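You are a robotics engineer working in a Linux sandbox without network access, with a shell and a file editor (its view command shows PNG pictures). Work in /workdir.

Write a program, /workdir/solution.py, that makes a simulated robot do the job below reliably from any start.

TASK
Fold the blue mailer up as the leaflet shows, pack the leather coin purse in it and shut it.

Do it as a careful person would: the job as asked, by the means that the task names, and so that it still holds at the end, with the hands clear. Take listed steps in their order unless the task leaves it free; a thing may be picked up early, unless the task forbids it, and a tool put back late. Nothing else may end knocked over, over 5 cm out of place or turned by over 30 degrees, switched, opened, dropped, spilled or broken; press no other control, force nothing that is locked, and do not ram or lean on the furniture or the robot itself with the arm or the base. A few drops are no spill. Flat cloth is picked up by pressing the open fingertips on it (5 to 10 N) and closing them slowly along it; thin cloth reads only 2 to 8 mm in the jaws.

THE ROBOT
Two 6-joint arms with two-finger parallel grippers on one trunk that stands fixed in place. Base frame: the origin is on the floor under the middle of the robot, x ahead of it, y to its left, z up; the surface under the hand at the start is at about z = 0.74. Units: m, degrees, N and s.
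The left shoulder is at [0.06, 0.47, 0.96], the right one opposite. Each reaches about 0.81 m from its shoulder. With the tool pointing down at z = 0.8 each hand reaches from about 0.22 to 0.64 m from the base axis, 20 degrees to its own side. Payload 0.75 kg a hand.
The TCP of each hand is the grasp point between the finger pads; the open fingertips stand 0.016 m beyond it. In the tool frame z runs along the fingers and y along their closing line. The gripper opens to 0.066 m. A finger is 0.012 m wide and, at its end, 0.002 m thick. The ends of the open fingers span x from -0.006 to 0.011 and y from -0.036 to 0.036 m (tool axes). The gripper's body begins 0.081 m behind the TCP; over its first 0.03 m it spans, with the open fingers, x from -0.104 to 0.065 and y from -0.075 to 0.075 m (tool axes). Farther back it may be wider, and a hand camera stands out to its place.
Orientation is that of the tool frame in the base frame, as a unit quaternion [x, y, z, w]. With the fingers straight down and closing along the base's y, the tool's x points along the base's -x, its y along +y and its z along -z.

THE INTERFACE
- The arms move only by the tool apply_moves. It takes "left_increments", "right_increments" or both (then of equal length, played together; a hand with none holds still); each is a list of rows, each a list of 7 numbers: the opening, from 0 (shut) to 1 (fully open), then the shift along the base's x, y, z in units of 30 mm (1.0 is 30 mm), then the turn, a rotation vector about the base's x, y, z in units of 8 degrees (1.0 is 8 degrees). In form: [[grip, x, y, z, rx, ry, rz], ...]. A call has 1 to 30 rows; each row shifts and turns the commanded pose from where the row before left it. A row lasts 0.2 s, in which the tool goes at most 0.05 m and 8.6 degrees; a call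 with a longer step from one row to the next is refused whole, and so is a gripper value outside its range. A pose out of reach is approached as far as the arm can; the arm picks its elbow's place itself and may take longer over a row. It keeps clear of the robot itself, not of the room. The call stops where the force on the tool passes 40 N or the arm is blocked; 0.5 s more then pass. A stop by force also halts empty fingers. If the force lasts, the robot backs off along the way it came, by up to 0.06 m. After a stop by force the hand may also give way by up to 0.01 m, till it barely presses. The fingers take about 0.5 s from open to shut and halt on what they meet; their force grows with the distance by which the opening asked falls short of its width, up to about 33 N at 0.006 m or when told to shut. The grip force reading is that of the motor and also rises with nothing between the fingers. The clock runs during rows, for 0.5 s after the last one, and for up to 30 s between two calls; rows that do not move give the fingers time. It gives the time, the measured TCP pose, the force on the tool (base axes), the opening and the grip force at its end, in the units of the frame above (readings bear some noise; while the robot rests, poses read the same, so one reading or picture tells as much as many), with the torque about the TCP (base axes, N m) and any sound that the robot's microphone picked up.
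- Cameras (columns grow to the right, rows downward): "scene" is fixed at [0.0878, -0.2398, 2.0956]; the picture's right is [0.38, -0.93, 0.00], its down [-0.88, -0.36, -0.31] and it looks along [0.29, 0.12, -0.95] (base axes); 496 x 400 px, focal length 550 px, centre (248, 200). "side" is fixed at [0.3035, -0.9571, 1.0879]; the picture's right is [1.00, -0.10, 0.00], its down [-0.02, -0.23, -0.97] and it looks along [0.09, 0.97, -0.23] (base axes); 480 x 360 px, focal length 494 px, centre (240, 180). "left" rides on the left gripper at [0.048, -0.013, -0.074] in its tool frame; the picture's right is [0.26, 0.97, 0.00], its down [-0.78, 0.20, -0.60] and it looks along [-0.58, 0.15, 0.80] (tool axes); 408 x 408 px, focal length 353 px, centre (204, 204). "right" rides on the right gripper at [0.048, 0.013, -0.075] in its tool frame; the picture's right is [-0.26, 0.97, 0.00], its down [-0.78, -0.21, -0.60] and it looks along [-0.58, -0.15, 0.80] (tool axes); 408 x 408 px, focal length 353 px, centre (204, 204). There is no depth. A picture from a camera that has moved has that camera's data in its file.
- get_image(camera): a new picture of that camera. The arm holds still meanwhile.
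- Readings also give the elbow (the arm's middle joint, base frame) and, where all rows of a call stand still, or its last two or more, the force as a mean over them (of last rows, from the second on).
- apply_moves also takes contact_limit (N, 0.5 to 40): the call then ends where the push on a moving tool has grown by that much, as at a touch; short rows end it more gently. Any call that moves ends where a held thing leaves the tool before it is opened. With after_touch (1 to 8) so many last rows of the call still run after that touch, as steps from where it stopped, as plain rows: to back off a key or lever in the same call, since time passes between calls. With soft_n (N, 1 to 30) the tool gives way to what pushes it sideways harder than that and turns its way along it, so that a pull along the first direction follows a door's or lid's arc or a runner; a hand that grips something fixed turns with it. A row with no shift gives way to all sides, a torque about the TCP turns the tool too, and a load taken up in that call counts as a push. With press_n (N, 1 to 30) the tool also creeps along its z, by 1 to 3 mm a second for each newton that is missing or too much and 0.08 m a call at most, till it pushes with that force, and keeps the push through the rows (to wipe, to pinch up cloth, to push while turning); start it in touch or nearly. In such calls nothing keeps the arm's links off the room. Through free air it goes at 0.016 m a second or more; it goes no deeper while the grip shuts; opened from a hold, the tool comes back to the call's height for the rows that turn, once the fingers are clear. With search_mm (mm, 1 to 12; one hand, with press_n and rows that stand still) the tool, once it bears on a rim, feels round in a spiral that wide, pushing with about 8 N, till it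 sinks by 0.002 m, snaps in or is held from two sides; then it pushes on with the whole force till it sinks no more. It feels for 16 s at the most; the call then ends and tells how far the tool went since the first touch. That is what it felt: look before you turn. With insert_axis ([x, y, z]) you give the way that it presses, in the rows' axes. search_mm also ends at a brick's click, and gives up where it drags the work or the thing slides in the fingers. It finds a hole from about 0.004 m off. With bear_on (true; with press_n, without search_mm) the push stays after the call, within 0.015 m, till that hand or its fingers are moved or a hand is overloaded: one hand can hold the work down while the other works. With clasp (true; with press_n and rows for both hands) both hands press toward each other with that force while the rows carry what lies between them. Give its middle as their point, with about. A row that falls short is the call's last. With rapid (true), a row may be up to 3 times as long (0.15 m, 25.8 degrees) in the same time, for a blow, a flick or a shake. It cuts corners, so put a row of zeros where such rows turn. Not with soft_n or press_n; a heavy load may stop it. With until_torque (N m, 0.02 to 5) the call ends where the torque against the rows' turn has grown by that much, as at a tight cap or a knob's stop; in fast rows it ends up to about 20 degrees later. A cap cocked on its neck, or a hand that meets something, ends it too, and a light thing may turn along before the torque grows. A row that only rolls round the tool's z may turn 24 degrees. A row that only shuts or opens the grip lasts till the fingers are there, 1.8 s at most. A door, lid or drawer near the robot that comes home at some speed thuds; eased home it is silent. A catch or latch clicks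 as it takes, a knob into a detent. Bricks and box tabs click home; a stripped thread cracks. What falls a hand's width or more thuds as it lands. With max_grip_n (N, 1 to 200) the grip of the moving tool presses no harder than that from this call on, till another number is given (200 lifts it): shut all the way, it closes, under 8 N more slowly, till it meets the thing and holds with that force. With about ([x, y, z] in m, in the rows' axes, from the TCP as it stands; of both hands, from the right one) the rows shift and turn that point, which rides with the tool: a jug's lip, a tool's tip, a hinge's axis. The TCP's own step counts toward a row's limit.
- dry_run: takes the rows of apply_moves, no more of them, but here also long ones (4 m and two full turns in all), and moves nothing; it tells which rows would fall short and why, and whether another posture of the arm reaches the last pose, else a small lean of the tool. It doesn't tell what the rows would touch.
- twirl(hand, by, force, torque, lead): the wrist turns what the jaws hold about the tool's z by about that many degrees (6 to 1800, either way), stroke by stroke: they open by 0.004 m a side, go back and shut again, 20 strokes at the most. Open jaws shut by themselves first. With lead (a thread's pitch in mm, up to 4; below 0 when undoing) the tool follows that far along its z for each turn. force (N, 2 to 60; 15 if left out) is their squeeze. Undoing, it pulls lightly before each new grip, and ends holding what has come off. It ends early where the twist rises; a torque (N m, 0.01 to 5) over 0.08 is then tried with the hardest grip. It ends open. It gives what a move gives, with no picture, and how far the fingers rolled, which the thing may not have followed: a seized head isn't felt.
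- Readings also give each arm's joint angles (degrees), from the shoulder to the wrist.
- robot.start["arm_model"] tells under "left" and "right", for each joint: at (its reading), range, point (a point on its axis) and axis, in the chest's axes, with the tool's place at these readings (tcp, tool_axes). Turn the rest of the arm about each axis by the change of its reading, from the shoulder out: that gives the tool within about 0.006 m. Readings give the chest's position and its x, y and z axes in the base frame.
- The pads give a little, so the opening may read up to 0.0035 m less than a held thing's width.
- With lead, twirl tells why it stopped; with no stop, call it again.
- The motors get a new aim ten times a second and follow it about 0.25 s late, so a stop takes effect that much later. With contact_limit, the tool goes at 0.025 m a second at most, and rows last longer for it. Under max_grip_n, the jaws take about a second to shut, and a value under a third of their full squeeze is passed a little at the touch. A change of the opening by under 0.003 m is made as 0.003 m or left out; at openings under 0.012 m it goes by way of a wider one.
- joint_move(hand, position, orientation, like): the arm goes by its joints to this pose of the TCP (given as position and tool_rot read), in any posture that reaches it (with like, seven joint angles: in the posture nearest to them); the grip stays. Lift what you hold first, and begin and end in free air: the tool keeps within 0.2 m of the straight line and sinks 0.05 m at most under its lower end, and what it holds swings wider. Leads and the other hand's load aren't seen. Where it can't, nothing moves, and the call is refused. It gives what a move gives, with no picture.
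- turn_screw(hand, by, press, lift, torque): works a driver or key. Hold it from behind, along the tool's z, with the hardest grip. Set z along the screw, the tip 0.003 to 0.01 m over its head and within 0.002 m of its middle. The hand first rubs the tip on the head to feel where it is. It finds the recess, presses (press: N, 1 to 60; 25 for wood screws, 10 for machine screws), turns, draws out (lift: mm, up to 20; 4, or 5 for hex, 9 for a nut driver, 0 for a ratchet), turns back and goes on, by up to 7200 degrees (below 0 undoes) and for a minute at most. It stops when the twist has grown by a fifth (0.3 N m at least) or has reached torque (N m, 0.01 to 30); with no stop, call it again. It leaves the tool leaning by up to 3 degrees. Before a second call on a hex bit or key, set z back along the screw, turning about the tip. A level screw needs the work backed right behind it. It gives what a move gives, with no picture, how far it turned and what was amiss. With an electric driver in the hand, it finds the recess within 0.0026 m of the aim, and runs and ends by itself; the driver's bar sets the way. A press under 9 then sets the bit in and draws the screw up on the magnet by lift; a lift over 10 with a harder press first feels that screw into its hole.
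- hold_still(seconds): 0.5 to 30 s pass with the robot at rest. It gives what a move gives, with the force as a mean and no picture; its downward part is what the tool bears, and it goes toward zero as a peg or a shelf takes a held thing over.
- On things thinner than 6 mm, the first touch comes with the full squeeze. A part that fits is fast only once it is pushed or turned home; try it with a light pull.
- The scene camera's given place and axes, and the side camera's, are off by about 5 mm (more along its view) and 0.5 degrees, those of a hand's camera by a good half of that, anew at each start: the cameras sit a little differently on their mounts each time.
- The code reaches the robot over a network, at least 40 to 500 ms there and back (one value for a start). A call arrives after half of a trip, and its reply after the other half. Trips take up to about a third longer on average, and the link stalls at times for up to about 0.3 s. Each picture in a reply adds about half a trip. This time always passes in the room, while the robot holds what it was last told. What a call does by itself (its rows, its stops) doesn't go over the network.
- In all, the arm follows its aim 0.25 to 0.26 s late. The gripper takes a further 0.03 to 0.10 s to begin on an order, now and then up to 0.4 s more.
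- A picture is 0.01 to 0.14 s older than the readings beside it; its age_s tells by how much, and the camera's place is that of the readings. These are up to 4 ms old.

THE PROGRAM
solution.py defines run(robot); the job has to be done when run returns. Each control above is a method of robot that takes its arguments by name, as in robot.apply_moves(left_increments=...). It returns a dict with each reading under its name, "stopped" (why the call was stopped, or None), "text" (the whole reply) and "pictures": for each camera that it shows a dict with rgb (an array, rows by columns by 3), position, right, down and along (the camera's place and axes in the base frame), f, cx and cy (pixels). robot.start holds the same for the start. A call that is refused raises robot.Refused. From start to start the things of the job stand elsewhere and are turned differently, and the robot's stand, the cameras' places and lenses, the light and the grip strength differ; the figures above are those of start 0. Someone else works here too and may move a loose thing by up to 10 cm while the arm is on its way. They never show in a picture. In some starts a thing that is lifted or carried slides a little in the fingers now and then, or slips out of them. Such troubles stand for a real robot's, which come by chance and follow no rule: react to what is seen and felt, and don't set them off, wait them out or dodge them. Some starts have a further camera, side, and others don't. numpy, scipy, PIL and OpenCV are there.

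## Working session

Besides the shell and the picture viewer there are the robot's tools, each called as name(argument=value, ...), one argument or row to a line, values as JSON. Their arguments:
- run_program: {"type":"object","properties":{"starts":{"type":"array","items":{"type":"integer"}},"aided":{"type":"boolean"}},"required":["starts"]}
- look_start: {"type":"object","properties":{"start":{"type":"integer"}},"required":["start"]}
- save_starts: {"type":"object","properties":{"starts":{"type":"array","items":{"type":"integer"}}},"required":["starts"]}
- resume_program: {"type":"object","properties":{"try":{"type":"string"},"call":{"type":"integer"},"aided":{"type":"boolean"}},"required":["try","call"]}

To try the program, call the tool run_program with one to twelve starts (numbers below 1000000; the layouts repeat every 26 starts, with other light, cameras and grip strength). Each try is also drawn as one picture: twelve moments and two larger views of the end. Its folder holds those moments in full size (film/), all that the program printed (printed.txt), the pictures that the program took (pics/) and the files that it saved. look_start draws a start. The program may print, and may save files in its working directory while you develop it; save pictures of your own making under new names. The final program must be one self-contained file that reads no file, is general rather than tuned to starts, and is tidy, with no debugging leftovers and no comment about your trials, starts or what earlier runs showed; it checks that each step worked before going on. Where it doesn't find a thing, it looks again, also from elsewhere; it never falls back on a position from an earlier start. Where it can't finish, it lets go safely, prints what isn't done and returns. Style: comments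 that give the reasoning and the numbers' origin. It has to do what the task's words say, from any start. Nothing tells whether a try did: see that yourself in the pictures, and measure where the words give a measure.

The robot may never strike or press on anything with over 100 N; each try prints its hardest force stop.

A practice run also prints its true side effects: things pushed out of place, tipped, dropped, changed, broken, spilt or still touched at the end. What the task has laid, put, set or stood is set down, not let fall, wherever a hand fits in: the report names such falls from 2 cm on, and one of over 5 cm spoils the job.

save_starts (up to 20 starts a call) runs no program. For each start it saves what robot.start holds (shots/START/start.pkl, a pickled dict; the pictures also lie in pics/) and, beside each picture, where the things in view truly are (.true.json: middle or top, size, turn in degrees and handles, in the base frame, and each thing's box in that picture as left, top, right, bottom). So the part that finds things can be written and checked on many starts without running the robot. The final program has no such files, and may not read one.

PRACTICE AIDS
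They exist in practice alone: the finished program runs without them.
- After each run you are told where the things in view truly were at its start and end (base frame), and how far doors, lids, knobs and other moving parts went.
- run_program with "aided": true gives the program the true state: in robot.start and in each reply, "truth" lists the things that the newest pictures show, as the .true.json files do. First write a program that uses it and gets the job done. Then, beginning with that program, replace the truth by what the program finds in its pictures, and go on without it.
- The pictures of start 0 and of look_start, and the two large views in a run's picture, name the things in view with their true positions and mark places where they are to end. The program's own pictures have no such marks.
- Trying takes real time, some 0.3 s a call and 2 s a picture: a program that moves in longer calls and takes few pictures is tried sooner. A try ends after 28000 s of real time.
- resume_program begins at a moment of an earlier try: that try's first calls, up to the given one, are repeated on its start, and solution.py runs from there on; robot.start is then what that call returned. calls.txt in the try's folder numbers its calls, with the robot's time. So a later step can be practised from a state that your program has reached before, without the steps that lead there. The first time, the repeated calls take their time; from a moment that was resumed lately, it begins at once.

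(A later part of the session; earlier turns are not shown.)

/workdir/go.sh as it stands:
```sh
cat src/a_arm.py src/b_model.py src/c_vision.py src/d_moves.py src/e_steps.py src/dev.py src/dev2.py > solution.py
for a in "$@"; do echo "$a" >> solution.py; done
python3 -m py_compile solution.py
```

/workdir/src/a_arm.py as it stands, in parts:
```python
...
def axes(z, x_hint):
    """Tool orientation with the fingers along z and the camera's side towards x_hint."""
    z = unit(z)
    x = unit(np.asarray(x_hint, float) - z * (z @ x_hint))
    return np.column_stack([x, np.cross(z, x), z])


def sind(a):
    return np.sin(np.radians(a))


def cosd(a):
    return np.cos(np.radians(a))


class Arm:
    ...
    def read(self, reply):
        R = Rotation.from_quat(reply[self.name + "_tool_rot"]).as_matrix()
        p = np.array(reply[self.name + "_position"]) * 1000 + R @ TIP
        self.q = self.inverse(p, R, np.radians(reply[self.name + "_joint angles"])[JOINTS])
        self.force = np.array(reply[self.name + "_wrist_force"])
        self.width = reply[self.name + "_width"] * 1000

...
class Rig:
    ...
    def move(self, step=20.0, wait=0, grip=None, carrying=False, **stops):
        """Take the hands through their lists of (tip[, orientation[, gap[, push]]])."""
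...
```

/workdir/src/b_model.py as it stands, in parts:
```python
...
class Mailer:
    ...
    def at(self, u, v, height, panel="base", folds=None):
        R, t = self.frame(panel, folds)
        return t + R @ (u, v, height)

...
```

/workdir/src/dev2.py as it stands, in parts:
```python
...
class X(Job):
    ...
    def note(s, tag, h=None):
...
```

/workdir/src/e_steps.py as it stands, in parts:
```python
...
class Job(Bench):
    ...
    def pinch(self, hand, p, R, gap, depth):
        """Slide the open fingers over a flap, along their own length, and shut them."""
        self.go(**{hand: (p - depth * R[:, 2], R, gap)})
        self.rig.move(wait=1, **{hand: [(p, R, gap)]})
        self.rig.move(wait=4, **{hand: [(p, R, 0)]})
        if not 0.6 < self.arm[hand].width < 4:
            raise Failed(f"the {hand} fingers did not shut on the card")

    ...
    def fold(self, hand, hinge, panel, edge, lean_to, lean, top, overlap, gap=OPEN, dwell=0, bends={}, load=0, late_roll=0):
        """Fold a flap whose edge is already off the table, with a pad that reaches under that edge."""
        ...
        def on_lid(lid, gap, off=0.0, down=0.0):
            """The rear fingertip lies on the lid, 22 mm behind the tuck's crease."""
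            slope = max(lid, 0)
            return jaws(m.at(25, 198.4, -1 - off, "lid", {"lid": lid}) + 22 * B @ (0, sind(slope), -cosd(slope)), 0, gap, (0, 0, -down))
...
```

```bash
cd /workdir && cat src/c_vision.py; cat sm.py
```

```text
# ---------------------------------------------------------------- seeing
NAMES = list(PANELS)
# Where a crease can come to rest, by the last word of its name. The table stops most of them at 0, and
# none keeps much over a right angle.
RANGE = {"front": (-3, 92), "back": (-3, 92), "lid": (-60, 93), "tuck": (-30, 92), "wing": (-30, 102), "ear": (-6, 98),
         "outer": (-3, 91), "top": (-6, 96), "inner": (-6, 98)}
FINGERTIP = np.array([(-10.8, 35.4, -13.1), (-0.5, 32.5, 15.3), (9.4, 32.8, 16.0), (13.0, 45.6, -6.2)])   # outline, tool frame
PURSE = block((-50, 50), (-23, 23), (4, 22))     # its bulk without the rounded edges


def rigid(R, t):
    return np.vstack([np.column_stack([R, t]), (0, 0, 0, 1)])


def nudge(change, about):
    """The rigid motion for a shift (mm) and a turn (degrees) about a point."""
    R = turn(np.radians(change[3:]))
    return rigid(R, change[:3] + about - R @ about)


class View:
    """A picture and where it was taken from."""

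    def __init__(self, picture, correction):
        R = Rotation.from_matrix(np.column_stack([picture[k] for k in ("right", "down", "along")])).as_matrix()
        self.given = rigid(R, np.array(picture["position"]) * 1000)
        self.place = correction @ self.given
        self.f, self.centre = picture["f"], np.array([picture["cx"], picture["cy"]]) - 0.5
        self.rgb = cv2.GaussianBlur(np.asarray(picture["rgb"], np.float32), (0, 0), 0.6)
        red, green, blue = cv2.split(self.rgb)
        self.blue, self.shade = blue - red, np.log(green + blue + 20)
        tint = self.blue / (blue + red + 20)
        # With the colour cast taken out, the tint is -0.17 on the wood, -0.31 on the purse and 0.34 on the
        # card. The robot is grey: where a pixel is neither card nor wood, nothing is concluded from it.
        wood = (tint < -0.05) & (red > 70)
        self.tint = tint - (np.clip(np.median(tint[wood]) + 0.17, -0.07, 0.07) if wood.mean() > 0.05 else 0)
        self.card = (self.tint > 0.24).astype(np.float32) - (self.tint < -0.085)
        hue = (red - green) / np.maximum(red - blue, 1)      # 0.55 on the purse; yellow is 0.1, red 0.8
        orange = (self.tint < -0.245) & (np.abs(hue - 0.53) < 0.18) & (red > 50)
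        self.orange = np.where(orange, 1, -0.5 * np.abs(self.card)).astype(np.float32)

    def project(self, points):
        local = (points - self.place[:3, 3]) @ self.place[:3, :3]
        return self.centre + self.f * local[..., :2] / np.maximum(local[..., 2:], 1)

    def rays(self, pixels):
        flat = (pixels - self.centre) / self.f
        return flat @ self.place[:3, :2].T + self.place[:3, 2]

    def sample(self, channel, pixels):
        return cv2.remap(channel, pixels.astype(np.float32), None, cv2.INTER_LINEAR)

    def ground(self, channel, xs, ys, z=TABLE):
        """A channel as seen on a level plane: rows run along x, columns along y."""
        return self.sample(channel, self.project(block(ys, xs, [z])[:, [1, 0, 2]].reshape(len(xs), len(ys), 3)))


def paint(image, polygons, value):
    for polygon in polygons:
        cv2.fillPoly(image, [np.round(np.clip(polygon, -2000, 2000) * 16).astype(np.int32)], value, shift=4)
    return image


def locate(view, evidence, shape, near, reach, yaws, cell):
    """Slide and turn a shape over the table till it covers the most evidence.

    shape(yaw) gives its polygons about its own origin. Returns x, y, yaw and the share that agrees."""
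    eye = view.place[:3, 3]
    def cast(polygon):
        points = polygon + (*near, TABLE)
        return (eye + (points - eye) * ((eye[2] - TABLE) / np.maximum(eye[2] - points[:, 2:], 30)))[:, :2] - near
    shadows = {yaw: [cast(polygon) / cell for polygon in shape(yaw)] for yaw in yaws}
    corners = np.vstack([polygon for shadow in shadows.values() for polygon in shadow])
    low, high, steps = np.floor(corners.min(0)).astype(int) - 1, np.ceil(corners.max(0)).astype(int) + 2, int(reach / cell)
    seen = view.ground(evidence, *(near[k] + cell * np.arange(low[k] - steps, high[k] + steps) for k in (0, 1)))
    best = (-np.inf,)
    for yaw, shadow in shadows.items():
        template = paint(np.zeros(high - low, np.float32), [(polygon - low)[:, ::-1] for polygon in shadow], 1)
        _, score, _, (column, row) = cv2.minMaxLoc(cv2.matchTemplate(seen, template, cv2.TM_CCORR))
        best = max(best, (score, near[0] + (row - steps) * cell, near[1] + (column - steps) * cell, yaw, score / template.sum()))
    return best[1:]


def mailer_shape(mailer):
    def shape(yaw):
        m = Mailer(0, 0, yaw)
        m.fold = mailer.fold
        return [polygon - TABLE * UP for polygon in m.polygons()]
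    return shape


def purse_shape(yaw):
    corners = PURSE @ turn(UP * np.radians(yaw)).T
    return [corners[list(face)] for face in ((0, 2, 6, 4), (1, 3, 7, 5), (0, 1, 3, 2), (4, 5, 7, 6), (0, 1, 5, 4), (2, 3, 7, 6))]


def make_edges():
    """Points on all outlines: panel number, flat position and the direction out of the panel."""
    rows = []
    for number, panel in enumerate(NAMES):
        corners = np.array(PANELS[panel][3], np.float32)
        sense = np.sign(cv2.contourArea(corners, True))
        for a, b in zip(corners, np.roll(corners, -1, 0)):
            n, (du, dv) = int(np.linalg.norm(b - a) / 4.5), unit(b - a)
            rows += [(number, *(a + (b - a) * (k + 0.5) / n), 0, sense * dv, -sense * du, 0) for k in range(n if n > 1 else 0)]
    rows = np.array(rows)
    return rows[:, 0].astype(int), rows[:, 1:4], rows[:, 4:]


EDGE_PANEL, EDGE_POINT, EDGE_OUT = make_edges()
CHART_CORNER = np.array([-195, -105])
CHART = np.full((704, 780), -1, np.int16)        # which panel lies where on the blank, two cells to a mm
for _number, _panel in enumerate(NAMES):
    paint(CHART, [2 * (np.array(PANELS[_panel][3]) - CHART_CORNER)], _number)


def ancestors(panel):
    return [panel] + ancestors(PANELS[panel][0]) if panel != "base" else []


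def depth_on(number, R, t, eye, rays):
    """How far along each ray a panel is met (infinite for a miss), and which of its faces is seen."""
    origin, rays = (eye - t) @ R, rays @ R
    face = np.sign(origin[2])
    depth = (face - origin[2]) / (rays[:, 2] + 1e-9)
    cells = np.clip(2 * (origin[:2] + depth[:, None] * rays[:, :2] - CHART_CORNER) + 0.5, 0, (779, 703)).astype(int)
    return np.where((CHART[cells[:, 1], cells[:, 0]] == number) & (depth > 0), depth, np.inf), face


class Outline:
    """The mailer's edges as one view should show them."""

    def __init__(self, mailer, view):
        Rs, ts = (np.array(part) for part in zip(*mailer.frames().values()))
        eye = view.place[:3, 3]
        face = np.sign(((eye - ts) * Rs[:, :, 2]).sum(1))
        def first_hit(rays):
            depth = np.array([depth_on(number, R, t, eye, rays)[0] for number, (R, t) in enumerate(zip(Rs, ts))])
            return depth.argmin(0), depth.min(0)
        R = Rs[EDGE_PANEL]
        points = np.einsum("nij,nj->ni", R, EDGE_POINT + face[EDGE_PANEL, None] * UP) + ts[EDGE_PANEL]
        outward = np.einsum("nij,nj->ni", R, EDGE_OUT)
        pixels = view.project(points)
        normals = (view.project(points + np.cross(outward, R[:, :, 2])) - pixels)[:, ::-1] * (1, -1)
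        normals *= np.sign(((view.project(points + outward) - pixels) * normals).sum(1, keepdims=True))
        normals /= np.linalg.norm(normals, axis=1, keepdims=True) + 1e-9
        depth = (points - eye) @ view.place[:3, 2]
        keep = (first_hit(view.rays(pixels))[1] > depth - 3) & (np.abs(pixels - view.centre) < view.centre - 4).all(1)
        points, pixels, normals, depth, self.panel = (a[keep] for a in (points, pixels, normals, depth, EDGE_PANEL))
        (inner, inner_depth), (outer, outer_depth), (_, far_depth) = (first_hit(view.rays(pixels + k * normals)) for k in (-2.5, 2.5, 5))
        self.rim = np.isfinite(inner_depth) & np.isinf(outer_depth) & np.isinf(far_depth)
        angled = (Rs[inner, :, 2] * Rs[outer, :, 2]).sum(1) * face[inner] * face[outer] < cosd(30)
        self.seam = np.isfinite(inner_depth + outer_depth) & (angled | (outer_depth > depth + 15))
        self.view, self.points, self.pixels, self.normals, self.depth = view, points, pixels, normals, depth

    def measure(self, reach):
        """How many pixels outward of each point the picture shows an edge (NaN for none), and how strong."""
        view, steps = self.view, np.arange(-reach - 3, reach + 3.1, 0.5)
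        lines = self.pixels[:, None] + steps[:, None] * self.normals[:, None]
        card, blue, shade = (view.sample(channel, lines) for channel in (view.card, view.blue, view.shade))
        fall = np.maximum(blue[:, :-2] - blue[:, 2:], 0) / 25
        step = np.abs(shade[:, :-2] - shade[:, 2:]) / 0.06
        slope = np.where(self.rim[:, None], fall, step)
        expected = (card[:, :-12] > 0.5) & np.where(self.rim[:, None], card[:, 12:] < -0.5, self.seam[:, None] & (card[:, 12:] > 0.5))
        score = np.minimum(slope[:, 5:-5], 3) * expected * (1 - 0.4 * np.abs(steps[6:-6]) / reach) + 0.01 * slope[:, 5:-5] * expected
        around = score.argmax(1)[:, None] + np.arange(1, 10)
        weights = np.take_along_axis(slope, around, 1) ** 2 + 1e-9
        offset = (weights * steps[around + 1]).sum(1) / weights.sum(1)
        strength = score.max(1)
        return np.where(strength > 0.45, offset, np.nan), strength

    def sensitivity(self):
        """Pixels outward per mm that a point moves in the room."""
        view = self.view
        across = self.normals @ view.place[:3, :2].T * view.f
        return (across - ((self.pixels - view.centre) * self.normals).sum(1)[:, None] * view.place[:3, 2]) / self.depth[:, None]


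def fit(mailer, views, doubts, view_doubt, reaches, pose_doubt=(10, 10, 4)):
    """Move the mailer, its creases and, a little, each view till the edges agree (Gauss-Newton).

    doubts: the standard deviation of each crease's angle beforehand; view_doubt: that of a view, as mm
    and degrees about the mailer. Returns the information matrix and each view's count of edges that fit."""
    hinges, n = list(doubts), 3 + len(doubts)
    prior = np.r_[pose_doubt, list(doubts.values()), np.tile(np.repeat(view_doubt, 3), len(views))] ** -2.0
    swings = np.array([[hinge in ancestors(panel) for hinge in hinges] for panel in NAMES])
    total = np.zeros(len(prior))
    for reach in reaches:
        frames, middle = mailer.frames(), mailer.at(0, 0, 0)
        rows, offsets, spreads, owner = [], [], [], []
        for k, view in enumerate(views):
            outline = Outline(mailer, view)
            if not len(outline.points):
                continue
            offset, _ = outline.measure(reach)
            g = outline.sensitivity()
            moment = np.radians(np.cross(outline.points - middle, g))
            J = np.zeros((len(g), len(prior)))
            J[:, :2], J[:, 2] = g[:, :2], moment[:, 2]
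            for column, hinge in enumerate(hinges):
                (R, t), (_, crease, away, _) = frames[hinge], PANELS[hinge]
                arm = outline.points - (t + R @ (*crease, 0))
                J[:, 3 + column] = swings[outline.panel, column] * np.radians(np.cross(arm, g) @ (R @ (away[1], -away[0], 0)))
            J[:, n + 6 * k:n + 6 * k + 6] = -np.hstack([g, moment])
            found = np.isfinite(offset)
            rows.append(J[found])
            offsets.append(offset[found])
            # Neighbouring points share their errors, so each counts for less than its own noise says.
            spreads.append(np.where(outline.rim, 1.2, 3.0)[found])
            owner.append(np.full(found.sum(), k))
        if not rows:
            return np.diag(prior), np.zeros(len(views), int)
        J, offset, spread, owner = np.vstack(rows), *map(np.concatenate, (offsets, spreads, owner))
        change, scale = np.zeros(len(prior)), max(0.7, reach / 4)
        for width in (3, 1.5, 1, 1):
            weight = 1 / (1 + ((offset - J @ change) / (width * scale)) ** 2) / spread ** 2
            information = J.T @ (J * weight[:, None]) + np.diag(prior)
            change = np.linalg.solve(information, J.T @ (weight * offset) - prior * total)
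        total += change
        mailer.x, mailer.y, mailer.yaw = np.array([mailer.x, mailer.y, mailer.yaw]) + change[:3]
        for hinge, by in zip(hinges, change[3:]):
            mailer.fold[hinge] += by
        for k, view in enumerate(views):
            view.place = nudge(change[n + 6 * k:n + 6 * k + 6], middle) @ view.place
    return information, np.bincount(owner[np.abs(offset - J @ change) < 1], minlength=len(views))


def possible(hinge, angle):
    return np.clip(angle, *RANGE[hinge.split()[-1]])


class Patches:
    """Scores guesses of the mailer by areas: card should show where it is, wood where it is not, and
    each face should be evenly lit. Unlike edges, this also tells far guesses apart."""

    def __init__(self, mailer, views):
        self.views, self.known = [], {}
        for view in views:
            middle = mailer.at(0, 40, 30)
            scale = view.f / np.linalg.norm(middle - view.place[:3, 3])
            steps = np.arange(-260, 260, 4.0) * scale
            pixels = (view.project(middle) + block(steps, steps, [0])[:, :2])[None]
            card, shade = (view.sample(channel, pixels)[0] for channel in (view.card, view.shade))
            sure = np.abs(card) > 0.9
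            self.views.append((view.place[:3, 3], view.rays(pixels[0, sure]), card[sure] > 0, shade[sure]))

    def cost(self, mailer):
        frames, total = mailer.frames(), 0
        for k, (eye, rays, card, shade) in enumerate(self.views):
            nearest, owner = np.full(len(rays), np.inf), np.zeros(len(rays), int)
            for number, (R, t) in enumerate(frames.values()):
                key = (k, number, R.round(4).tobytes(), t.round(2).tobytes())
                    depth = depth_on(number, R, t, eye, rays)[0]
                    hits = np.flatnonzero(np.isfinite(depth))
                    self.known[key] = hits, depth[hits]
                hits, depth = self.known[key]
                front = depth < nearest[hits]
                nearest[hits[front]], owner[hits[front]] = depth[front], number
            covered = np.isfinite(nearest)
            owner, shade = owner[covered & card], shade[covered & card]
            mean = np.bincount(owner, shade) / np.maximum(np.bincount(owner), 1)
            total += (covered != card).sum() + 0.6 * np.minimum(((shade - mean[owner]) / 0.2) ** 2, 1).sum()
        return total

    def search(self, mailer, hinges):
        """Try each of these creases all through its range, alone and against the next one out."""
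        expected = dict(mailer.fold)
        def cost(folds):
            mailer.fold = folds
            return self.cost(mailer) + 0.5 * sum(abs(folds[h] - expected[h]) for h in hinges)
        moves = [{h: 1} for h in hinges] + [{a: 1, b: -1} for a in hinges for b in hinges if a in ancestors(b)[1:]]
        best = dict(expected)
        for steps in (np.arange(-120, 121, 6), np.arange(-100, 101, 4), np.arange(-6, 7, 2)):
            for move in moves:
                guesses = [{**best, **{h: best[h] + sense * step for h, sense in move.items()}} for step in steps]
                best = min([best] + [g for g in guesses if all(g[h] == possible(h, g[h]) for h in move)], key=cost)
        mailer.fold = best


def track(mailer, views, loose):
    """The mailer as the views show it. loose: the creases that may be far from what is expected."""
    mailer, patches = mailer.copy(), Patches(mailer, views)
    patches.search(mailer, loose)
    moved = mailer.copy()
    moved.x, moved.y, moved.yaw, _ = locate(views[0], views[0].card, mailer_shape(mailer), np.array([mailer.x, mailer.y]), 140,
                                            mailer.yaw + np.arange(-36, 37, 3), 3)
    if patches.cost(moved) < 0.85 * patches.cost(mailer):
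        mailer = moved
        patches.search(mailer, loose)
    doubts = {hinge: 8.0 if hinge in loose else 2.0 for hinge in mailer.fold if hinge not in mailer.firm}
    _, counts = fit(mailer, views, doubts, (0.8, 0.2), (8, 5, 3, 2))
    return mailer, counts.sum()


def leaflet_foot(view):
    """Points along the near edge of the white leaflet, if one stands on the table."""
    xs, ys = np.arange(380, 900, 5.0), np.arange(-450, 451, 5.0)
    white = (np.abs(view.tint - 0.03) < 0.1) & (view.rgb[..., 2] > 1.12 * np.median(view.rgb[view.card < 0][:, 2]))
    white = cv2.morphologyEx((view.ground(white.astype(np.float32), xs, ys) > 0.5).astype(np.uint8), cv2.MORPH_CLOSE, np.ones((3, 3)))
    _, labels, stats, _ = cv2.connectedComponentsWithStats(white)
    large = np.flatnonzero(stats[1:, cv2.CC_STAT_AREA] > 300) + 1
    white = np.isin(labels, large)
    return np.array([(xs[column.argmax()], y, TABLE) for column, y in zip(white.T, ys) if column.any()]).reshape(-1, 3)


def register(mailer, view, reach=60):
    """Correct a view by the flat blank in it. Returns the information on its place, or None."""
    here = np.array([mailer.x, mailer.y])
    x, y, yaw, _ = locate(view, view.card, mailer_shape(mailer), here, reach, mailer.yaw + np.arange(-10, 11, 2), 3)
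    view.place = nudge(np.r_[here - (x, y), 0, 0, 0, mailer.yaw - yaw], np.array([x, y, TABLE])) @ view.place
    information, count = fit(mailer, [view], {}, (12, 3), (14, 10, 7, 5, 3, 2), (1e-3,) * 3)
    return information[3:, 3:] if count[0] >= 60 else None


def camera_shift(arm, shots):
    """How far a hand's camera sits from its given place, going by the dark, open fingertips in its
    pictures. shots: (joint readings, view); in their mean the background is even."""
    tools = [rigid(R, p - R @ TIP) for p, R in (arm.forward(q) for q, _ in shots)]
    view = copy(shots[0][1])
    view.place = np.mean([np.linalg.inv(tool) @ v.given for tool, (_, v) in zip(tools, shots)], axis=0)
    shade = np.mean([np.exp(v.shade) for _, v in shots], axis=0)
    points = np.vstack([np.linspace(a, b, 12)[2:-2] for a, b in zip(FINGERTIP, FINGERTIP[1:])])
    along = np.repeat(np.diff(FINGERTIP, axis=0), 8, axis=0)
    outward = np.cross(along, points - view.place[:3, 3] * (1, 0, 1))
    outward /= np.linalg.norm(outward, axis=1, keepdims=True)
    points, outward = (np.vstack([a, a * (1, -1, 1)]) for a in (points, outward))
    best = np.zeros(3)
    for step, width in ((1.5, 1.2), (0.5, 0.5), (0.15, 0.25)):
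        shifts = best + step * block(*[np.arange(-7, 8)] * 3)
        outside, inside = (view.sample(shade, view.project(points + side * outward - shifts[:, None])) for side in (width, -width))
        best = shifts[(outside - inside).sum(1).argmax()]
    return best


def hand_correction(arm, q, offset, mount):
    """From where a hand's camera is read to be to where it is."""
    (p0, R0), (p1, R1) = arm.forward(q), arm.forward(q + offset)
    return rigid(R1, p1) @ nudge(mount, CAMERA[arm.name] - TIP) @ np.linalg.inv(rigid(R0, p0))


def adjust(arms, sightings, middle):
    """Find the joints' offsets and the cameras' mounts that make all views of one blank agree.

    sightings: (hand, joint readings, registered view, its information). Returns the motion that takes
    the blank from where it was assumed to where it is, and by how much each sighting disagrees."""
    spread = np.r_[15, 15, 3, np.tile(np.repeat((2.0, 3.0, 0.3), (6, 3, 3)), 2)]
    # Beyond its own error, each view has that of the joints' play: about 0.6 mm and 0.12 degrees.
    whiten = [np.linalg.inv(np.linalg.cholesky(np.linalg.inv(information) + np.diag(np.repeat((0.6, 0.12), 3) ** 2)))
              for *_, information in sightings]
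    shifts = {h: camera_shift(arms[h], [(q, view) for hand, q, view, _ in sightings if hand == h]) for h in HANDS}
    def unpack(x):
        x = x * spread
        return nudge(np.r_[x[:2], 0, 0, 0, x[2]], middle), {h: (np.radians(v[:6]), v[6:]) for h, v in zip(HANDS, x[3:].reshape(2, 12))}
    def misfits(x):
        blank, parts = unpack(x)
        result = []
        for (hand, q, view, _), W in zip(sightings, whiten):
            T = blank @ view.place @ np.linalg.inv(hand_correction(arms[hand], q, *parts[hand]) @ view.given)
            result.append(W @ np.r_[T[:3, :3] @ middle + T[:3, 3] - middle, np.degrees(rotvec(T[:3, :3]))])
        return np.array(result)
    def residuals(x):
        tips = [mount[:3] + np.cross(np.radians(mount[3:]), TIP - CAMERA[h]) - shifts[h] for h, (_, mount) in unpack(x)[1].items()]
        return np.r_[(misfits(x) * weights[:, None]).ravel(), np.ravel(tips) / 0.4, x]
    x, weights = np.zeros(len(spread)), np.ones(len(sightings))
    for _ in range(3):
        x = least_squares(residuals, x, method="lm", xtol=1e-3, ftol=1e-3).x
        misfit = np.sqrt((misfits(x) ** 2).mean(1))
        weights = 1 / np.sqrt(1 + (misfit / 2) ** 2)
    blank, parts = unpack(x)
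    for hand, (offset, mount) in parts.items():
        arms[hand].offset, arms[hand].mount = offset, mount
    return blank, misfit
import sys,re
for r in sys.argv[1:]:
    L=open(f'runs/{r}/out.txt').read().split('\n');out=[];k=None
    for i,l in enumerate(L):
        w=l.split(' ')
        if len(w)<2: continue
        if w[1]=='=====': out.append(f'\n{w[0]}#{w[2]}' if 0 else f'#{w[2]}@{w[0]}')
        elif w[1]=='RESCUE': out.append('R('+w[0]+':'+re.sub(r'^\d+ look (\[.*?\]) ','',L[i-1]).split('|')[0].strip()+')')
        elif w[1] in('MISHAP','FAILED','REFUSED'): out.append(l[:90])
        elif w[1]=='hold': out.append('h')
        elif 'click' in l: out.append('click')
        elif 'Error' in l: out.append(l)
    print(r,' '.join(out),[l for l in L if '=====' in l][-1].split()[-1],'\n')
```

```bash
cd /workdir && sed -n 270,292p src/e_steps.py; grep -n "on_lid" -A8 bak/src_062/e_steps.py | sed -n 1,40p
```

```text
        p, R = self.arm[hand].goal()
        rig.move(**{hand: [(p - (overlap + 25) * R[:, 2],)]})
        m.fold[hinge] = back

    def lift_lid(self):
        """Get the far end of the blank off the table, by the left wing."""
        self.hold("right", -40, -6, 42)
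        # The first lift only leaves room under the edge for a safer hold in the second.
        for top in (24, 62)[int(self.m.at(-88, 188.9, -1, "left wing")[2] > TABLE + 7):]:
            self.peel("left", "back", "left wing", (-88, 188.9), (0.315, -0.949), (-1, 0), 30, top, {"lid": 13})
        self.rise("right", (0, 0, 30))

    def back_wall(self):
        self.hold("right", 119, -8, 46)
        self.fold("left", "back", "left wing", (-72, 191.5), (-1, 0), 40, 146, 26, gap=0, dwell=20, bends={"lid": 12}, late_roll=20)
        self.rise("right", (0, 0, 20))

    def crease_front(self):
        """Pin the front wall and tip the rest of the box up by the lid: the wall's edge then stays off the table."""
        rig = self.rig
        self.hold("right", 18, -76, 42, -90)
        self.loose |= {"front", "back", "lid"}
        frame = self.m.frame("lid")[0]
254:    def on_lid(self, folds=None, gap=0, back=0.0):
255-        """The left hand's pinch on the lid, across the left wing."""
256-        frame = self.m.frame("lid", folds)[0]
257-        R = axes(frame @ (sind(65), -cosd(65), 0), frame[:, 0])
258-        return self.m.at(-66, 158, 0, "lid", folds) - back * R[:, 2], R, gap
259-
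260-    def lift_lid(self):
261-        """Get the far end of the blank off the table, by the left wing."""
262-        self.hold("right", -40, -6, 42)
--
278:        self.go(left=self.on_lid(gap=40, back=70))
279:        rig.move(wait=1, left=[self.on_lid(gap=40)])
280:        rig.move(wait=4, left=[self.on_lid()])
281-        self.note("pinched", "left")
282-        lid = self.m.fold["lid"]
283-        if lid > 4:
284:            rig.move(wait=8, left=[self.on_lid({"lid": -0.7 * lid - 14})])
285-            self.note("straight", "left")
286-            self.m.fold["lid"] = 0
287:            rig.move(left=[self.on_lid()])
288:        p, R, _ = self.on_lid()
289-        pivot, axis = self.m.at(0, -51.2, 0), self.m.frame()[0][:, 0]
290-        def stop(angle):
291-            tip = turn(np.radians(angle) * axis)
292-            return pivot + tip @ (p - pivot), tip @ R
293-        rig.move(step=10, wait=10, left=[stop(a) for a in np.linspace(4, 40, 10)])
294-        self.note("tipped", "left")
295-        rig.move(step=10, left=[stop(a) for a in np.linspace(35, 18, 4)])
296-        self.rise("right", (0, 0, 25), (60, 0, 20))
--
298:        rig.move(wait=3, left=[self.on_lid(gap=40)])
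299:        rig.move(left=[self.on_lid(gap=40, back=70)])
300-        self.m.fold["front"] = rest_angle(40)
301-
302-    def lift_front(self):
303-        self.hold("right", 20, -11, 42, -90)
304-        self.fold("left", "front", "front", (-38, -98.6), (-1, 0), 15, 76, 9, gap=40, dwell=3, load=4, late_roll=12)
305-        self.rise("right", (0, 0, 20))
306-
307-    def front_wall(self):
```

```bash
cd /workdir && python3 - <<'E'
s=open('src/e_steps.py').read()
old=s[s.index('        frame = self.m.frame("lid")[0]\n        p, R = self.m.at(-66'):s.index('        pivot, axis = self.m.at(0, -51.2, 0)')]
new='''        def on_lid(lid):
            frame = self.m.frame("lid", {"lid": lid})[0]
            return self.m.at(-66, 158, 0, "lid", {"lid": lid}), axes(frame @ (sind(65), -cosd(65), 0), frame[:, 0])
        lid = self.m.fold["lid"]
        self.pinch("left", *on_lid(lid), 40, 70)
        self.note("pinched", "left")
        if lid > 4:
            # A lid that hangs over the box would be in the way of the next folds.
            rig.move(wait=8, left=[on_lid(-0.7 * lid - 14)])
            self.note("straight", "left")
            rig.move(left=[on_lid(0)])
            self.m.fold["lid"] = 0
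        p, R = on_lid(self.m.fold["lid"])
'''
s=s.replace(old,new)
open('src/e_steps.py','w').write(s)
E
sh go.sh && python3 t5.py 0 2>&1 | tail -5
```

```text
0 [320  40 320  40 410   0 400   0] [lift: hh12] [fw: lplate2] [pack: rw585]
```

run_program(
  starts=[0,3,8,12],
  aided=true,
)

```text
start 0: the program ran to its end; ended at 1091 s after 484 calls; force stops 0; side effects: none; picture: runs/063_start0/film.png
truly, at the start (base frame, m): blue mailer middle [0.323, -0.042, 0.741], turned -115.0 degrees; leather coin purse middle [0.514, -0.305, 0.752], turned 37.0 degrees; blue mailer inside top [0.327, -0.043, 0.742], turned -115.0 degrees; blue mailer left outer wall middle [0.369, 0.059, 0.741], turned to -0.0 degrees (shut 90.0, open 0.0); blue mailer left wall top middle [0.38, 0.083, 0.741], turned to -0.0 degrees (shut 90.0, open 0.0); blue mailer left front ear middle [0.3, 0.085, 0.741], turned to -0.0 degrees (shut 90.0, open 0.0); blue mailer left inner wall middle [0.391, 0.107, 0.741], turned to 0.0 degrees (shut 90.0, open 0.0); blue mailer left back ear middle [0.434, 0.024, 0.741], turned to 0.0 degrees (shut 90.0, open 0.0); blue mailer front wall middle [0.255, -0.011, 0.741], turned to 0.0 degrees (shut 90.0, open 0.0); blue mailer back wall middle [0.391, -0.073, 0.741], turned to -0.0 degrees (shut 90.0, open 0.0); blue mailer left lid wing middle [0.499, -0.019, 0.741], turned to 0.0 degrees (shut 90.0, open 0.0); blue mailer lid middle [0.458, -0.104, 0.741], turned to -0.0 degrees (shut 90.0, open 0.0); blue mailer right outer wall middle [0.277, -0.143, 0.741], turned to -0.0 degrees (shut 90.0, open 0.0); blue mailer right front ear middle [0.212, -0.108, 0.741], turned to -0.0 degrees (shut 90.0, open 0.0); blue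 mailer right back ear middle [0.345, -0.169, 0.741], turned to 0.0 degrees (shut 90.0, open 0.0); blue mailer right wall top middle [0.266, -0.167, 0.741], turned to 0.0 degrees (shut 90.0, open 0.0)
truly, at the end (base frame, m): blue mailer middle [0.392, 0.004, 0.741], turned -93.0 degrees; leather coin purse middle [0.392, 0.002, 0.754], turned 86.0 degrees; blue mailer inside top [0.396, 0.004, 0.742], turned -93.0 degrees; blue mailer right wall top middle [0.388, -0.08, 0.789], turned to 86.8 degrees (shut 90.0, open 0.0); blue mailer left wall top middle [0.396, 0.088, 0.789], turned to 94.8 degrees (shut 90.0, open 0.0); blue mailer left front ear middle [0.366, 0.09, 0.764], turned to 89.4 degrees (shut 90.0, open 0.0); blue mailer right front ear middle [0.358, -0.079, 0.764], turned to 89.4 degrees (shut 90.0, open 0.0); blue mailer right outer wall middle [0.388, -0.083, 0.765], turned to 89.4 degrees (shut 90.0, open 0.0); blue mailer left outer wall middle [0.396, 0.091, 0.765], turned to 89.4 degrees (shut 90.0, open 0.0); blue mailer right inner wall middle [0.388, -0.077, 0.766], turned to 92.3 degrees (shut 90.0, open 0.0); blue mailer right lid wing middle [0.387, -0.072, 0.77], turned to 95.0 degrees (shut 90.0, open 0.0); blue mailer left inner wall middle [0.396, 0.085, 0.765], turned to 84.3 degrees (shut 90.0, open 0.0); blue mailer left lid wing middle [0.395, 0.08, 0.77], turned to 94.9 degrees (shut 90.0, open 0.0); blue mailer right back ear middle [0.416, -0.082, 0.763], turned to 89.4 degrees (shut 90.0, open 0.0); blue mailer left back ear middle [0.424, 0.087, 0.763], turned to 89.4 degrees (shut 90.0, open 0.0); blue mailer lid middle [0.392, 0.004, 0.787], turned to 91.0 degrees (shut 90.0, open 0.0)
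truly, parts that move: blue mailer left outer wall turns from 90 (shut) to 0 (open) degrees: -0 at the start, -0 to 90.5 on the way, 89.4 at the end; blue mailer left wall top turns from 90 (shut) to 0 (open) degrees: -0 at the start, -0.1 to 101.1 on the way, 94.8 at the end; blue mailer left front ear turns from 90 (shut) to 0 (open) degrees: -0 at the start, -13.9 to 145.2 on the way, 89.4 at the end; blue mailer left inner wall turns from 90 (shut) to 0 (open) degrees: 0 at the start, -1.5 to 109.7 on the way, 84.3 at the end; blue mailer left back ear turns from 90 (shut) to 0 (open) degrees: 0 at the start, -12.3 to 150.4 on the way, 89.4 at the end; blue mailer front wall turns from 90 (shut) to 0 (open) degrees: 0 at the start, 0 to 145 on the way, 89.1 at the end; blue mailer back wall turns from 90 (shut) to 0 (open) degrees: -0 at the start, -0 to 91.6 on the way, 89.4 at the end; blue mailer left lid wing turns from 90 (shut) to 0 (open) degrees: 0 at the start, 0 to 158.8 on the way, 94.9 at the end

start 3: the program ran to its end; ended at 1050 s after 517 calls; force stops 0; side effects: none; picture: runs/063_start3/film.png
truly, at the start (base frame, m): blue mailer middle [0.441, 0.15, 0.741], turned -82.0 degrees; leather coin purse middle [0.605, -0.085, 0.752], turned -3.0 degrees; blue mailer inside top [0.445, 0.151, 0.742], turned -82.0 degrees; blue mailer left front ear middle [0.353, 0.245, 0.741], turned to -0.0 degrees (shut 90.0, open 0.0); blue mailer left outer wall middle [0.425, 0.26, 0.741], turned to -0.0 degrees (shut 90.0, open 0.0); blue mailer front wall middle [0.368, 0.14, 0.741], turned to 0.0 degrees (shut 90.0, open 0.0); blue mailer left wall top middle [0.421, 0.287, 0.741], turned to -0.0 degrees (shut 90.0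, open 0.0); blue mailer left inner wall middle [0.418, 0.312, 0.741], turned to 0.0 degrees (shut 90.0, open 0.0); blue mailer left back ear middle [0.499, 0.266, 0.741], turned to 0.0 degrees (shut 90.0, open 0.0); blue mailer back wall middle [0.516, 0.161, 0.741], turned to -0.0 degrees (shut 90.0, open 0.0); blue mailer right front ear middle [0.384, 0.035, 0.741], turned to -0.0 degrees (shut 90.0, open 0.0); blue mailer right outer wall middle [0.458, 0.041, 0.741], turned to -0.0 degrees (shut 90.0, open 0.0); blue mailer left lid wing middle [0.576, 0.266, 0.741], turned to 0.0 degrees (shut 90.0, open 0.0); blue mailer right wall top middle [0.462, 0.014, 0.741], turned to 0.0 degrees (shut 90.0, open 0.0); blue mailer lid middle [0.589, 0.172, 0.741], turned to -0.0 degrees (shut 90.0, open 0.0); blue mailer right back ear middle [0.53, 0.056, 0.741], turned to 0.0 degrees (shut 90.0, open 0.0)
truly, at the end (base frame, m): blue mailer middle [0.39, -0.012, 0.741], turned -90.0 degrees; leather coin purse middle [0.391, -0.017, 0.754], turned -92.0 degrees; blue mailer inside top [0.394, -0.012, 0.742], turned -90.0 degrees; blue mailer left wall top middle [0.39, 0.072, 0.789], turned to 94.8 degrees (shut 90.0, open 0.0); blue mailer right wall top middle [0.391, -0.097, 0.789], turned to 89.6 degrees (shut 90.0, open 0.0); blue mailer left front ear middle [0.361, 0.072, 0.764], turned to 89.4 degrees (shut 90.0, open 0.0); blue mailer right front ear middle [0.361, -0.097, 0.764], turned to 89.4 degrees (shut 90.0, open 0.0); blue mailer left outer wall middle [0.39, 0.075, 0.765], turned to 89.4 degrees (shut 90.0, open 0.0); blue mailer right outer wall middle [0.391, -0.1, 0.765], turned to 89.4 degrees (shut 90.0, open 0.0); blue mailer left inner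 wall middle [0.39, 0.069, 0.765], turned to 84.3 degrees (shut 90.0, open 0.0); blue mailer left lid wing middle [0.39, 0.064, 0.77], turned to 94.7 degrees (shut 90.0, open 0.0); blue mailer right inner wall middle [0.391, -0.093, 0.766], turned to 89.6 degrees (shut 90.0, open 0.0); blue mailer right lid wing middle [0.39, -0.088, 0.77], turned to 94.3 degrees (shut 90.0, open 0.0); blue mailer left back ear middle [0.419, 0.072, 0.763], turned to 89.4 degrees (shut 90.0, open 0.0); blue mailer right back ear middle [0.419, -0.097, 0.763], turned to 89.4 degrees (shut 90.0, open 0.0); blue mailer lid middle [0.391, -0.012, 0.787], turned to 91.0 degrees (shut 90.0, open 0.0)
truly, parts that move: blue mailer left front ear turns from 90 (shut) to 0 (open) degrees: -0 at the start, -9.6 to 150.8 on the way, 89.4 at the end; blue mailer left outer wall turns from 90 (shut) to 0 (open) degrees: -0 at the start, -0 to 90.6 on the way, 89.4 at the end; blue mailer front wall turns from 90 (shut) to 0 (open) degrees: 0 at the start, 0 to 142.9 on the way, 89.1 at the end; blue mailer left wall top turns from 90 (shut) to 0 (open) degrees: -0 at the start, -0.2 to 100.1 on the way, 94.8 at the end; blue mailer left inner wall turns from 90 (shut) to 0 (open) degrees: 0 at the start, -1.2 to 109.5 on the way, 84.3 at the end; blue mailer left back ear turns from 90 (shut) to 0 (open) degrees: 0 at the start, -11.4 to 148.2 on the way, 89.4 at the end; blue mailer back wall turns from 90 (shut) to 0 (open) degrees: -0 at the start, -0 to 91.6 on the way, 90 at the end; blue mailer right front ear turns from 90 (shut) to 0 (open) degrees: -0 at the start, -9.6 to 147.9 on the way, 89.4 at the end

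start 8: the program ran to its end; ended at 1067 s after 519 calls; force stops 0; side effects: none; picture: runs/063_start8/film.png
truly, at the start (base frame, m): blue mailer middle [0.266, 0.067, 0.741], turned -118.0 degrees; leather coin purse middle [0.379, -0.189, 0.752], turned 18.0 degrees; blue mailer inside top [0.269, 0.065, 0.742], turned -118.0 degrees; blue mailer left back ear middle [0.38, 0.127, 0.741], turned to 0.0 degrees (shut 90.0, open 0.0); blue mailer left wall top middle [0.33, 0.189, 0.741], turned to -0.0 degrees (shut 90.0, open 0.0); blue mailer left inner wall middle [0.342, 0.212, 0.741], turned to 0.0 degrees (shut 90.0, open 0.0); blue mailer left outer wall middle [0.317, 0.165, 0.741], turned to -0.0 degrees (shut 90.0, open 0.0); blue mailer left lid wing middle [0.443, 0.081, 0.741], turned to 0.0 degrees (shut 90.0, open 0.0); blue mailer left front ear middle [0.25, 0.195, 0.741], turned to -0.0 degrees (shut 90.0, open 0.0); blue mailer back wall middle [0.332, 0.032, 0.741], turned to -0.0 degrees (shut 90.0, open 0.0); blue mailer lid middle [0.398, -0.002, 0.741], turned to -0.0 degrees (shut 90.0, open 0.0); blue mailer front wall middle [0.2, 0.101, 0.741], turned to 0.0 degrees (shut 90.0, open 0.0); blue mailer right lid wing middle [0.355, -0.086, 0.741], turned to 0.0 degrees (shut 90.0, open 0.0); blue mailer tuck flap middle [0.46, -0.035, 0.741], turned to -0.0 degrees (shut 90.0, open 0.0); blue mailer right back ear middle [0.282, -0.061, 0.741], turned to 0.0 degrees (shut 90.0, open 0.0); mailer leaflet middle [0.638, -0.001, 0.873], turned -79.0 degrees
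truly, at the end (base frame, m): blue mailer middle [0.353, -0.001, 0.741], turned -90.0 degrees; leather coin purse middle [0.355, 0.002, 0.754], turned 90.0 degrees; blue mailer inside top [0.357, -0.001, 0.742], turned -90.0 degrees; blue mailer right wall top middle [0.353, -0.085, 0.789], turned to 85.9 degrees (shut 90.0, open 0.0); blue mailer left wall top middle [0.352, 0.084, 0.789], turned to 94.6 degrees (shut 90.0, open 0.0); blue mailer left front ear middle [0.323, 0.084, 0.764], turned to 89.4 degrees (shut 90.0, open 0.0); blue mailer right outer wall middle [0.353, -0.088, 0.765], turned to 89.4 degrees (shut 90.0, open 0.0); blue mailer left outer wall middle [0.352, 0.087, 0.765], turned to 89.4 degrees (shut 90.0, open 0.0); blue mailer right inner wall middle [0.353, -0.082, 0.766], turned to 93.2 degrees (shut 90.0, open 0.0); blue mailer left inner wall middle [0.352, 0.081, 0.765], turned to 84.5 degrees (shut 90.0, open 0.0); blue mailer right lid wing middle [0.353, -0.076, 0.77], turned to 94.7 degrees (shut 90.0, open 0.0); blue mailer left lid wing middle [0.352, 0.075, 0.77], turned to 94.6 degrees (shut 90.0, open 0.0); blue mailer right back ear middle [0.382, -0.085, 0.763], turned to 89.4 degrees (shut 90.0, open 0.0); blue mailer left back ear middle [0.381, 0.084, 0.763], turned to 89.4 degrees (shut 90.0, open 0.0); blue mailer lid middle [0.353, -0.001, 0.787], turned to 91.4 degrees (shut 90.0, open 0.0); blue mailer front wall middle [0.301, -0.001, 0.765], turned to 89.5 degrees (shut 90.0, open 0.0)
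truly, parts that move: blue mailer left back ear turns from 90 (shut) to 0 (open) degrees: 0 at the start, -23.1 to 145 on the way, 89.4 at the end; blue mailer left wall top turns from 90 (shut) to 0 (open) degrees: -0 at the start, -0.4 to 100.3 on the way, 94.6 at the end; blue mailer left inner wall turns from 90 (shut) to 0 (open) degrees: 0 at the start, -0.3 to 110 on the way, 84.5 at the end; blue mailer left outer wall turns from 90 (shut) to 0 (open) degrees: -0 at the start, -0 to 90.5 on the way, 89.4 at the end; blue mailer left lid wing turns from 90 (shut) to 0 (open) degrees: 0 at the start, 0 to 158.3 on the way, 94.6 at the end; blue mailer left front ear turns from 90 (shut) to 0 (open) degrees: -0 at the start, -10.7 to 140.6 on the way, 89.4 at the end; blue mailer back wall turns from 90 (shut) to 0 (open) degrees: -0 at the start, -0 to 92.3 on the way, 91.1 at the end; blue mailer lid turns from 90 (shut) to 0 (open) degrees: -0 at the start, -59.2 to 91.5 on the way, 91.4 at the end

start 12: the program ran to its end; ended at 1079 s after 524 calls; force stops 0; side effects: none; picture: runs/063_start12/film.png
truly, at the start (base frame, m): blue mailer middle [0.422, 0.101, 0.741], turned -62.0 degrees; leather coin purse middle [0.433, -0.148, 0.752], turned -172.0 degrees; blue mailer inside top [0.425, 0.103, 0.742], turned -62.0 degrees; blue mailer left wall top middle [0.357, 0.223, 0.741], turned to -0.0 degrees (shut 90.0, open 0.0); blue mailer left outer wall middle [0.37, 0.199, 0.741], turned to -0.0 degrees (shut 90.0, open 0.0); blue mailer left inner wall middle [0.345, 0.245, 0.741], turned to 0.0 degrees (shut 90.0, open 0.0); blue mailer left back ear middle [0.437, 0.229, 0.741], turned to 0.0 degrees (shut 90.0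, open 0.0); blue mailer left front ear middle [0.307, 0.16, 0.741], turned to -0.0 degrees (shut 90.0, open 0.0); blue mailer back wall middle [0.488, 0.136, 0.741], turned to -0.0 degrees (shut 90.0, open 0.0); blue mailer left lid wing middle [0.51, 0.255, 0.741], turned to 0.0 degrees (shut 90.0, open 0.0); blue mailer front wall middle [0.356, 0.066, 0.741], turned to 0.0 degrees (shut 90.0, open 0.0); blue mailer right front ear middle [0.406, -0.027, 0.741], turned to -0.0 degrees (shut 90.0, open 0.0); blue mailer lid middle [0.553, 0.171, 0.741], turned to -0.0 degrees (shut 90.0, open 0.0); blue mailer right outer wall middle [0.474, 0.003, 0.741], turned to -0.0 degrees (shut 90.0, open 0.0); blue mailer right wall top middle [0.486, -0.021, 0.741], turned to -0.0 degrees (shut 90.0, open 0.0); blue mailer right back ear middle [0.536, 0.042, 0.741], turned to 0.0 degrees (shut 90.0, open 0.0)
truly, at the end (base frame, m): blue mailer middle [0.4, -0.003, 0.741], turned -93.0 degrees; leather coin purse middle [0.406, 0.008, 0.754], turned -92.0 degrees; blue mailer inside top [0.404, -0.003, 0.742], turned -93.0 degrees; blue mailer right wall top middle [0.396, -0.088, 0.789], turned to 89.9 degrees (shut 90.0, open 0.0); blue mailer right front ear middle [0.367, -0.086, 0.764], turned to 89.4 degrees (shut 90.0, open 0.0); blue mailer left wall top middle [0.404, 0.081, 0.789], turned to 86.3 degrees (shut 90.0, open 0.0); blue mailer right outer wall middle [0.396, -0.09, 0.765], turned to 89.4 degrees (shut 90.0, open 0.0); blue mailer left front ear middle [0.375, 0.082, 0.764], turned to 89.4 degrees (shut 90.0, open 0.0); blue mailer right inner wall middle [0.396, -0.084, 0.766], turned to 89.2 degrees (shut 90.0, open 0.0); blue mailer right lid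 wing middle [0.396, -0.079, 0.769], turned to 93.2 degrees (shut 90.0, open 0.0); blue mailer left outer wall middle [0.404, 0.084, 0.765], turned to 89.4 degrees (shut 90.0, open 0.0); blue mailer right back ear middle [0.425, -0.089, 0.763], turned to 89.4 degrees (shut 90.0, open 0.0); blue mailer left inner wall middle [0.404, 0.078, 0.766], turned to 92.8 degrees (shut 90.0, open 0.0); blue mailer left lid wing middle [0.404, 0.073, 0.77], turned to 94.8 degrees (shut 90.0, open 0.0); blue mailer left back ear middle [0.433, 0.08, 0.763], turned to 89.4 degrees (shut 90.0, open 0.0); blue mailer lid middle [0.401, -0.003, 0.787], turned to 91.4 degrees (shut 90.0, open 0.0)
truly, parts that move: blue mailer left wall top turns from 90 (shut) to 0 (open) degrees: -0 at the start, -0.3 to 99.9 on the way, 86.3 at the end; blue mailer left outer wall turns from 90 (shut) to 0 (open) degrees: -0 at the start, -0 to 90.5 on the way, 89.4 at the end; blue mailer left inner wall turns from 90 (shut) to 0 (open) degrees: 0 at the start, -1.5 to 108.8 on the way, 92.8 at the end; blue mailer left back ear turns from 90 (shut) to 0 (open) degrees: 0 at the start, -12.1 to 149.3 on the way, 89.4 at the end; blue mailer left front ear turns from 90 (shut) to 0 (open) degrees: -0 at the start, -10.5 to 145.5 on the way, 89.4 at the end; blue mailer back wall turns from 90 (shut) to 0 (open) degrees: -0 at the start, -0 to 91.6 on the way, 90.9 at the end; blue mailer left lid wing turns from 90 (shut) to 0 (open) degrees: 0 at the start, 0 to 158.7 on the way, 94.8 at the end; blue mailer front wall turns from 90 (shut) to 0 (open) degrees: 0 at the start, 0 to 143.3 on the way, 89.5 at the end
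```

```bash
cd /workdir && mkdir -p bak/src_063 && cp src/* bak/src_063/ && python3 sm.py 063_start0 063_start3 063_start8 063_start12
```

```text
063_start0 #0@57 #1@60 h #2@94 h #3@111 h #4@145 h #5@165 h #6@181 h #7@211 h #8@241 h #9@267 h #10@293 h click #11@322 h click #12@354 h #13@375 h #14@394 h #15@413 h #16@433 h #17@465 h #END@484 t=1090 

063_start3 #0@53 #1@87 h #2@121 h #3@138 h #4@172 h #5@192 h #6@208 h #7@238 h #8@268 h h #9@310 h #10@336 h click #11@365 h click #12@397 h #13@418 h #14@437 h #15@456 h #16@476 #17@495 h #END@517 t=1050 

063_start8 #0@57 #1@81 h #2@115 h #3@132 h #4@164 h #5@184 h #6@200 h #7@239 h #8@269 h #9@295 h #10@321 h click #11@350 h click #12@382 h #13@404 h #14@423 h #15@442 h #16@462 #17@481 h R(500:tuck-18) h #END@519 t=1067 

063_start12 #0@53 #1@72 h #2@115 h #3@132 h #4@166 h #5@186 h #6@202 h #7@232 h #8@262 h #9@288 h #10@314 h click #11@343 h click #12@375 h #13@396 h #14@415 h #15@434 h #16@454 h #17@486 h h #END@524 t=1078 
```

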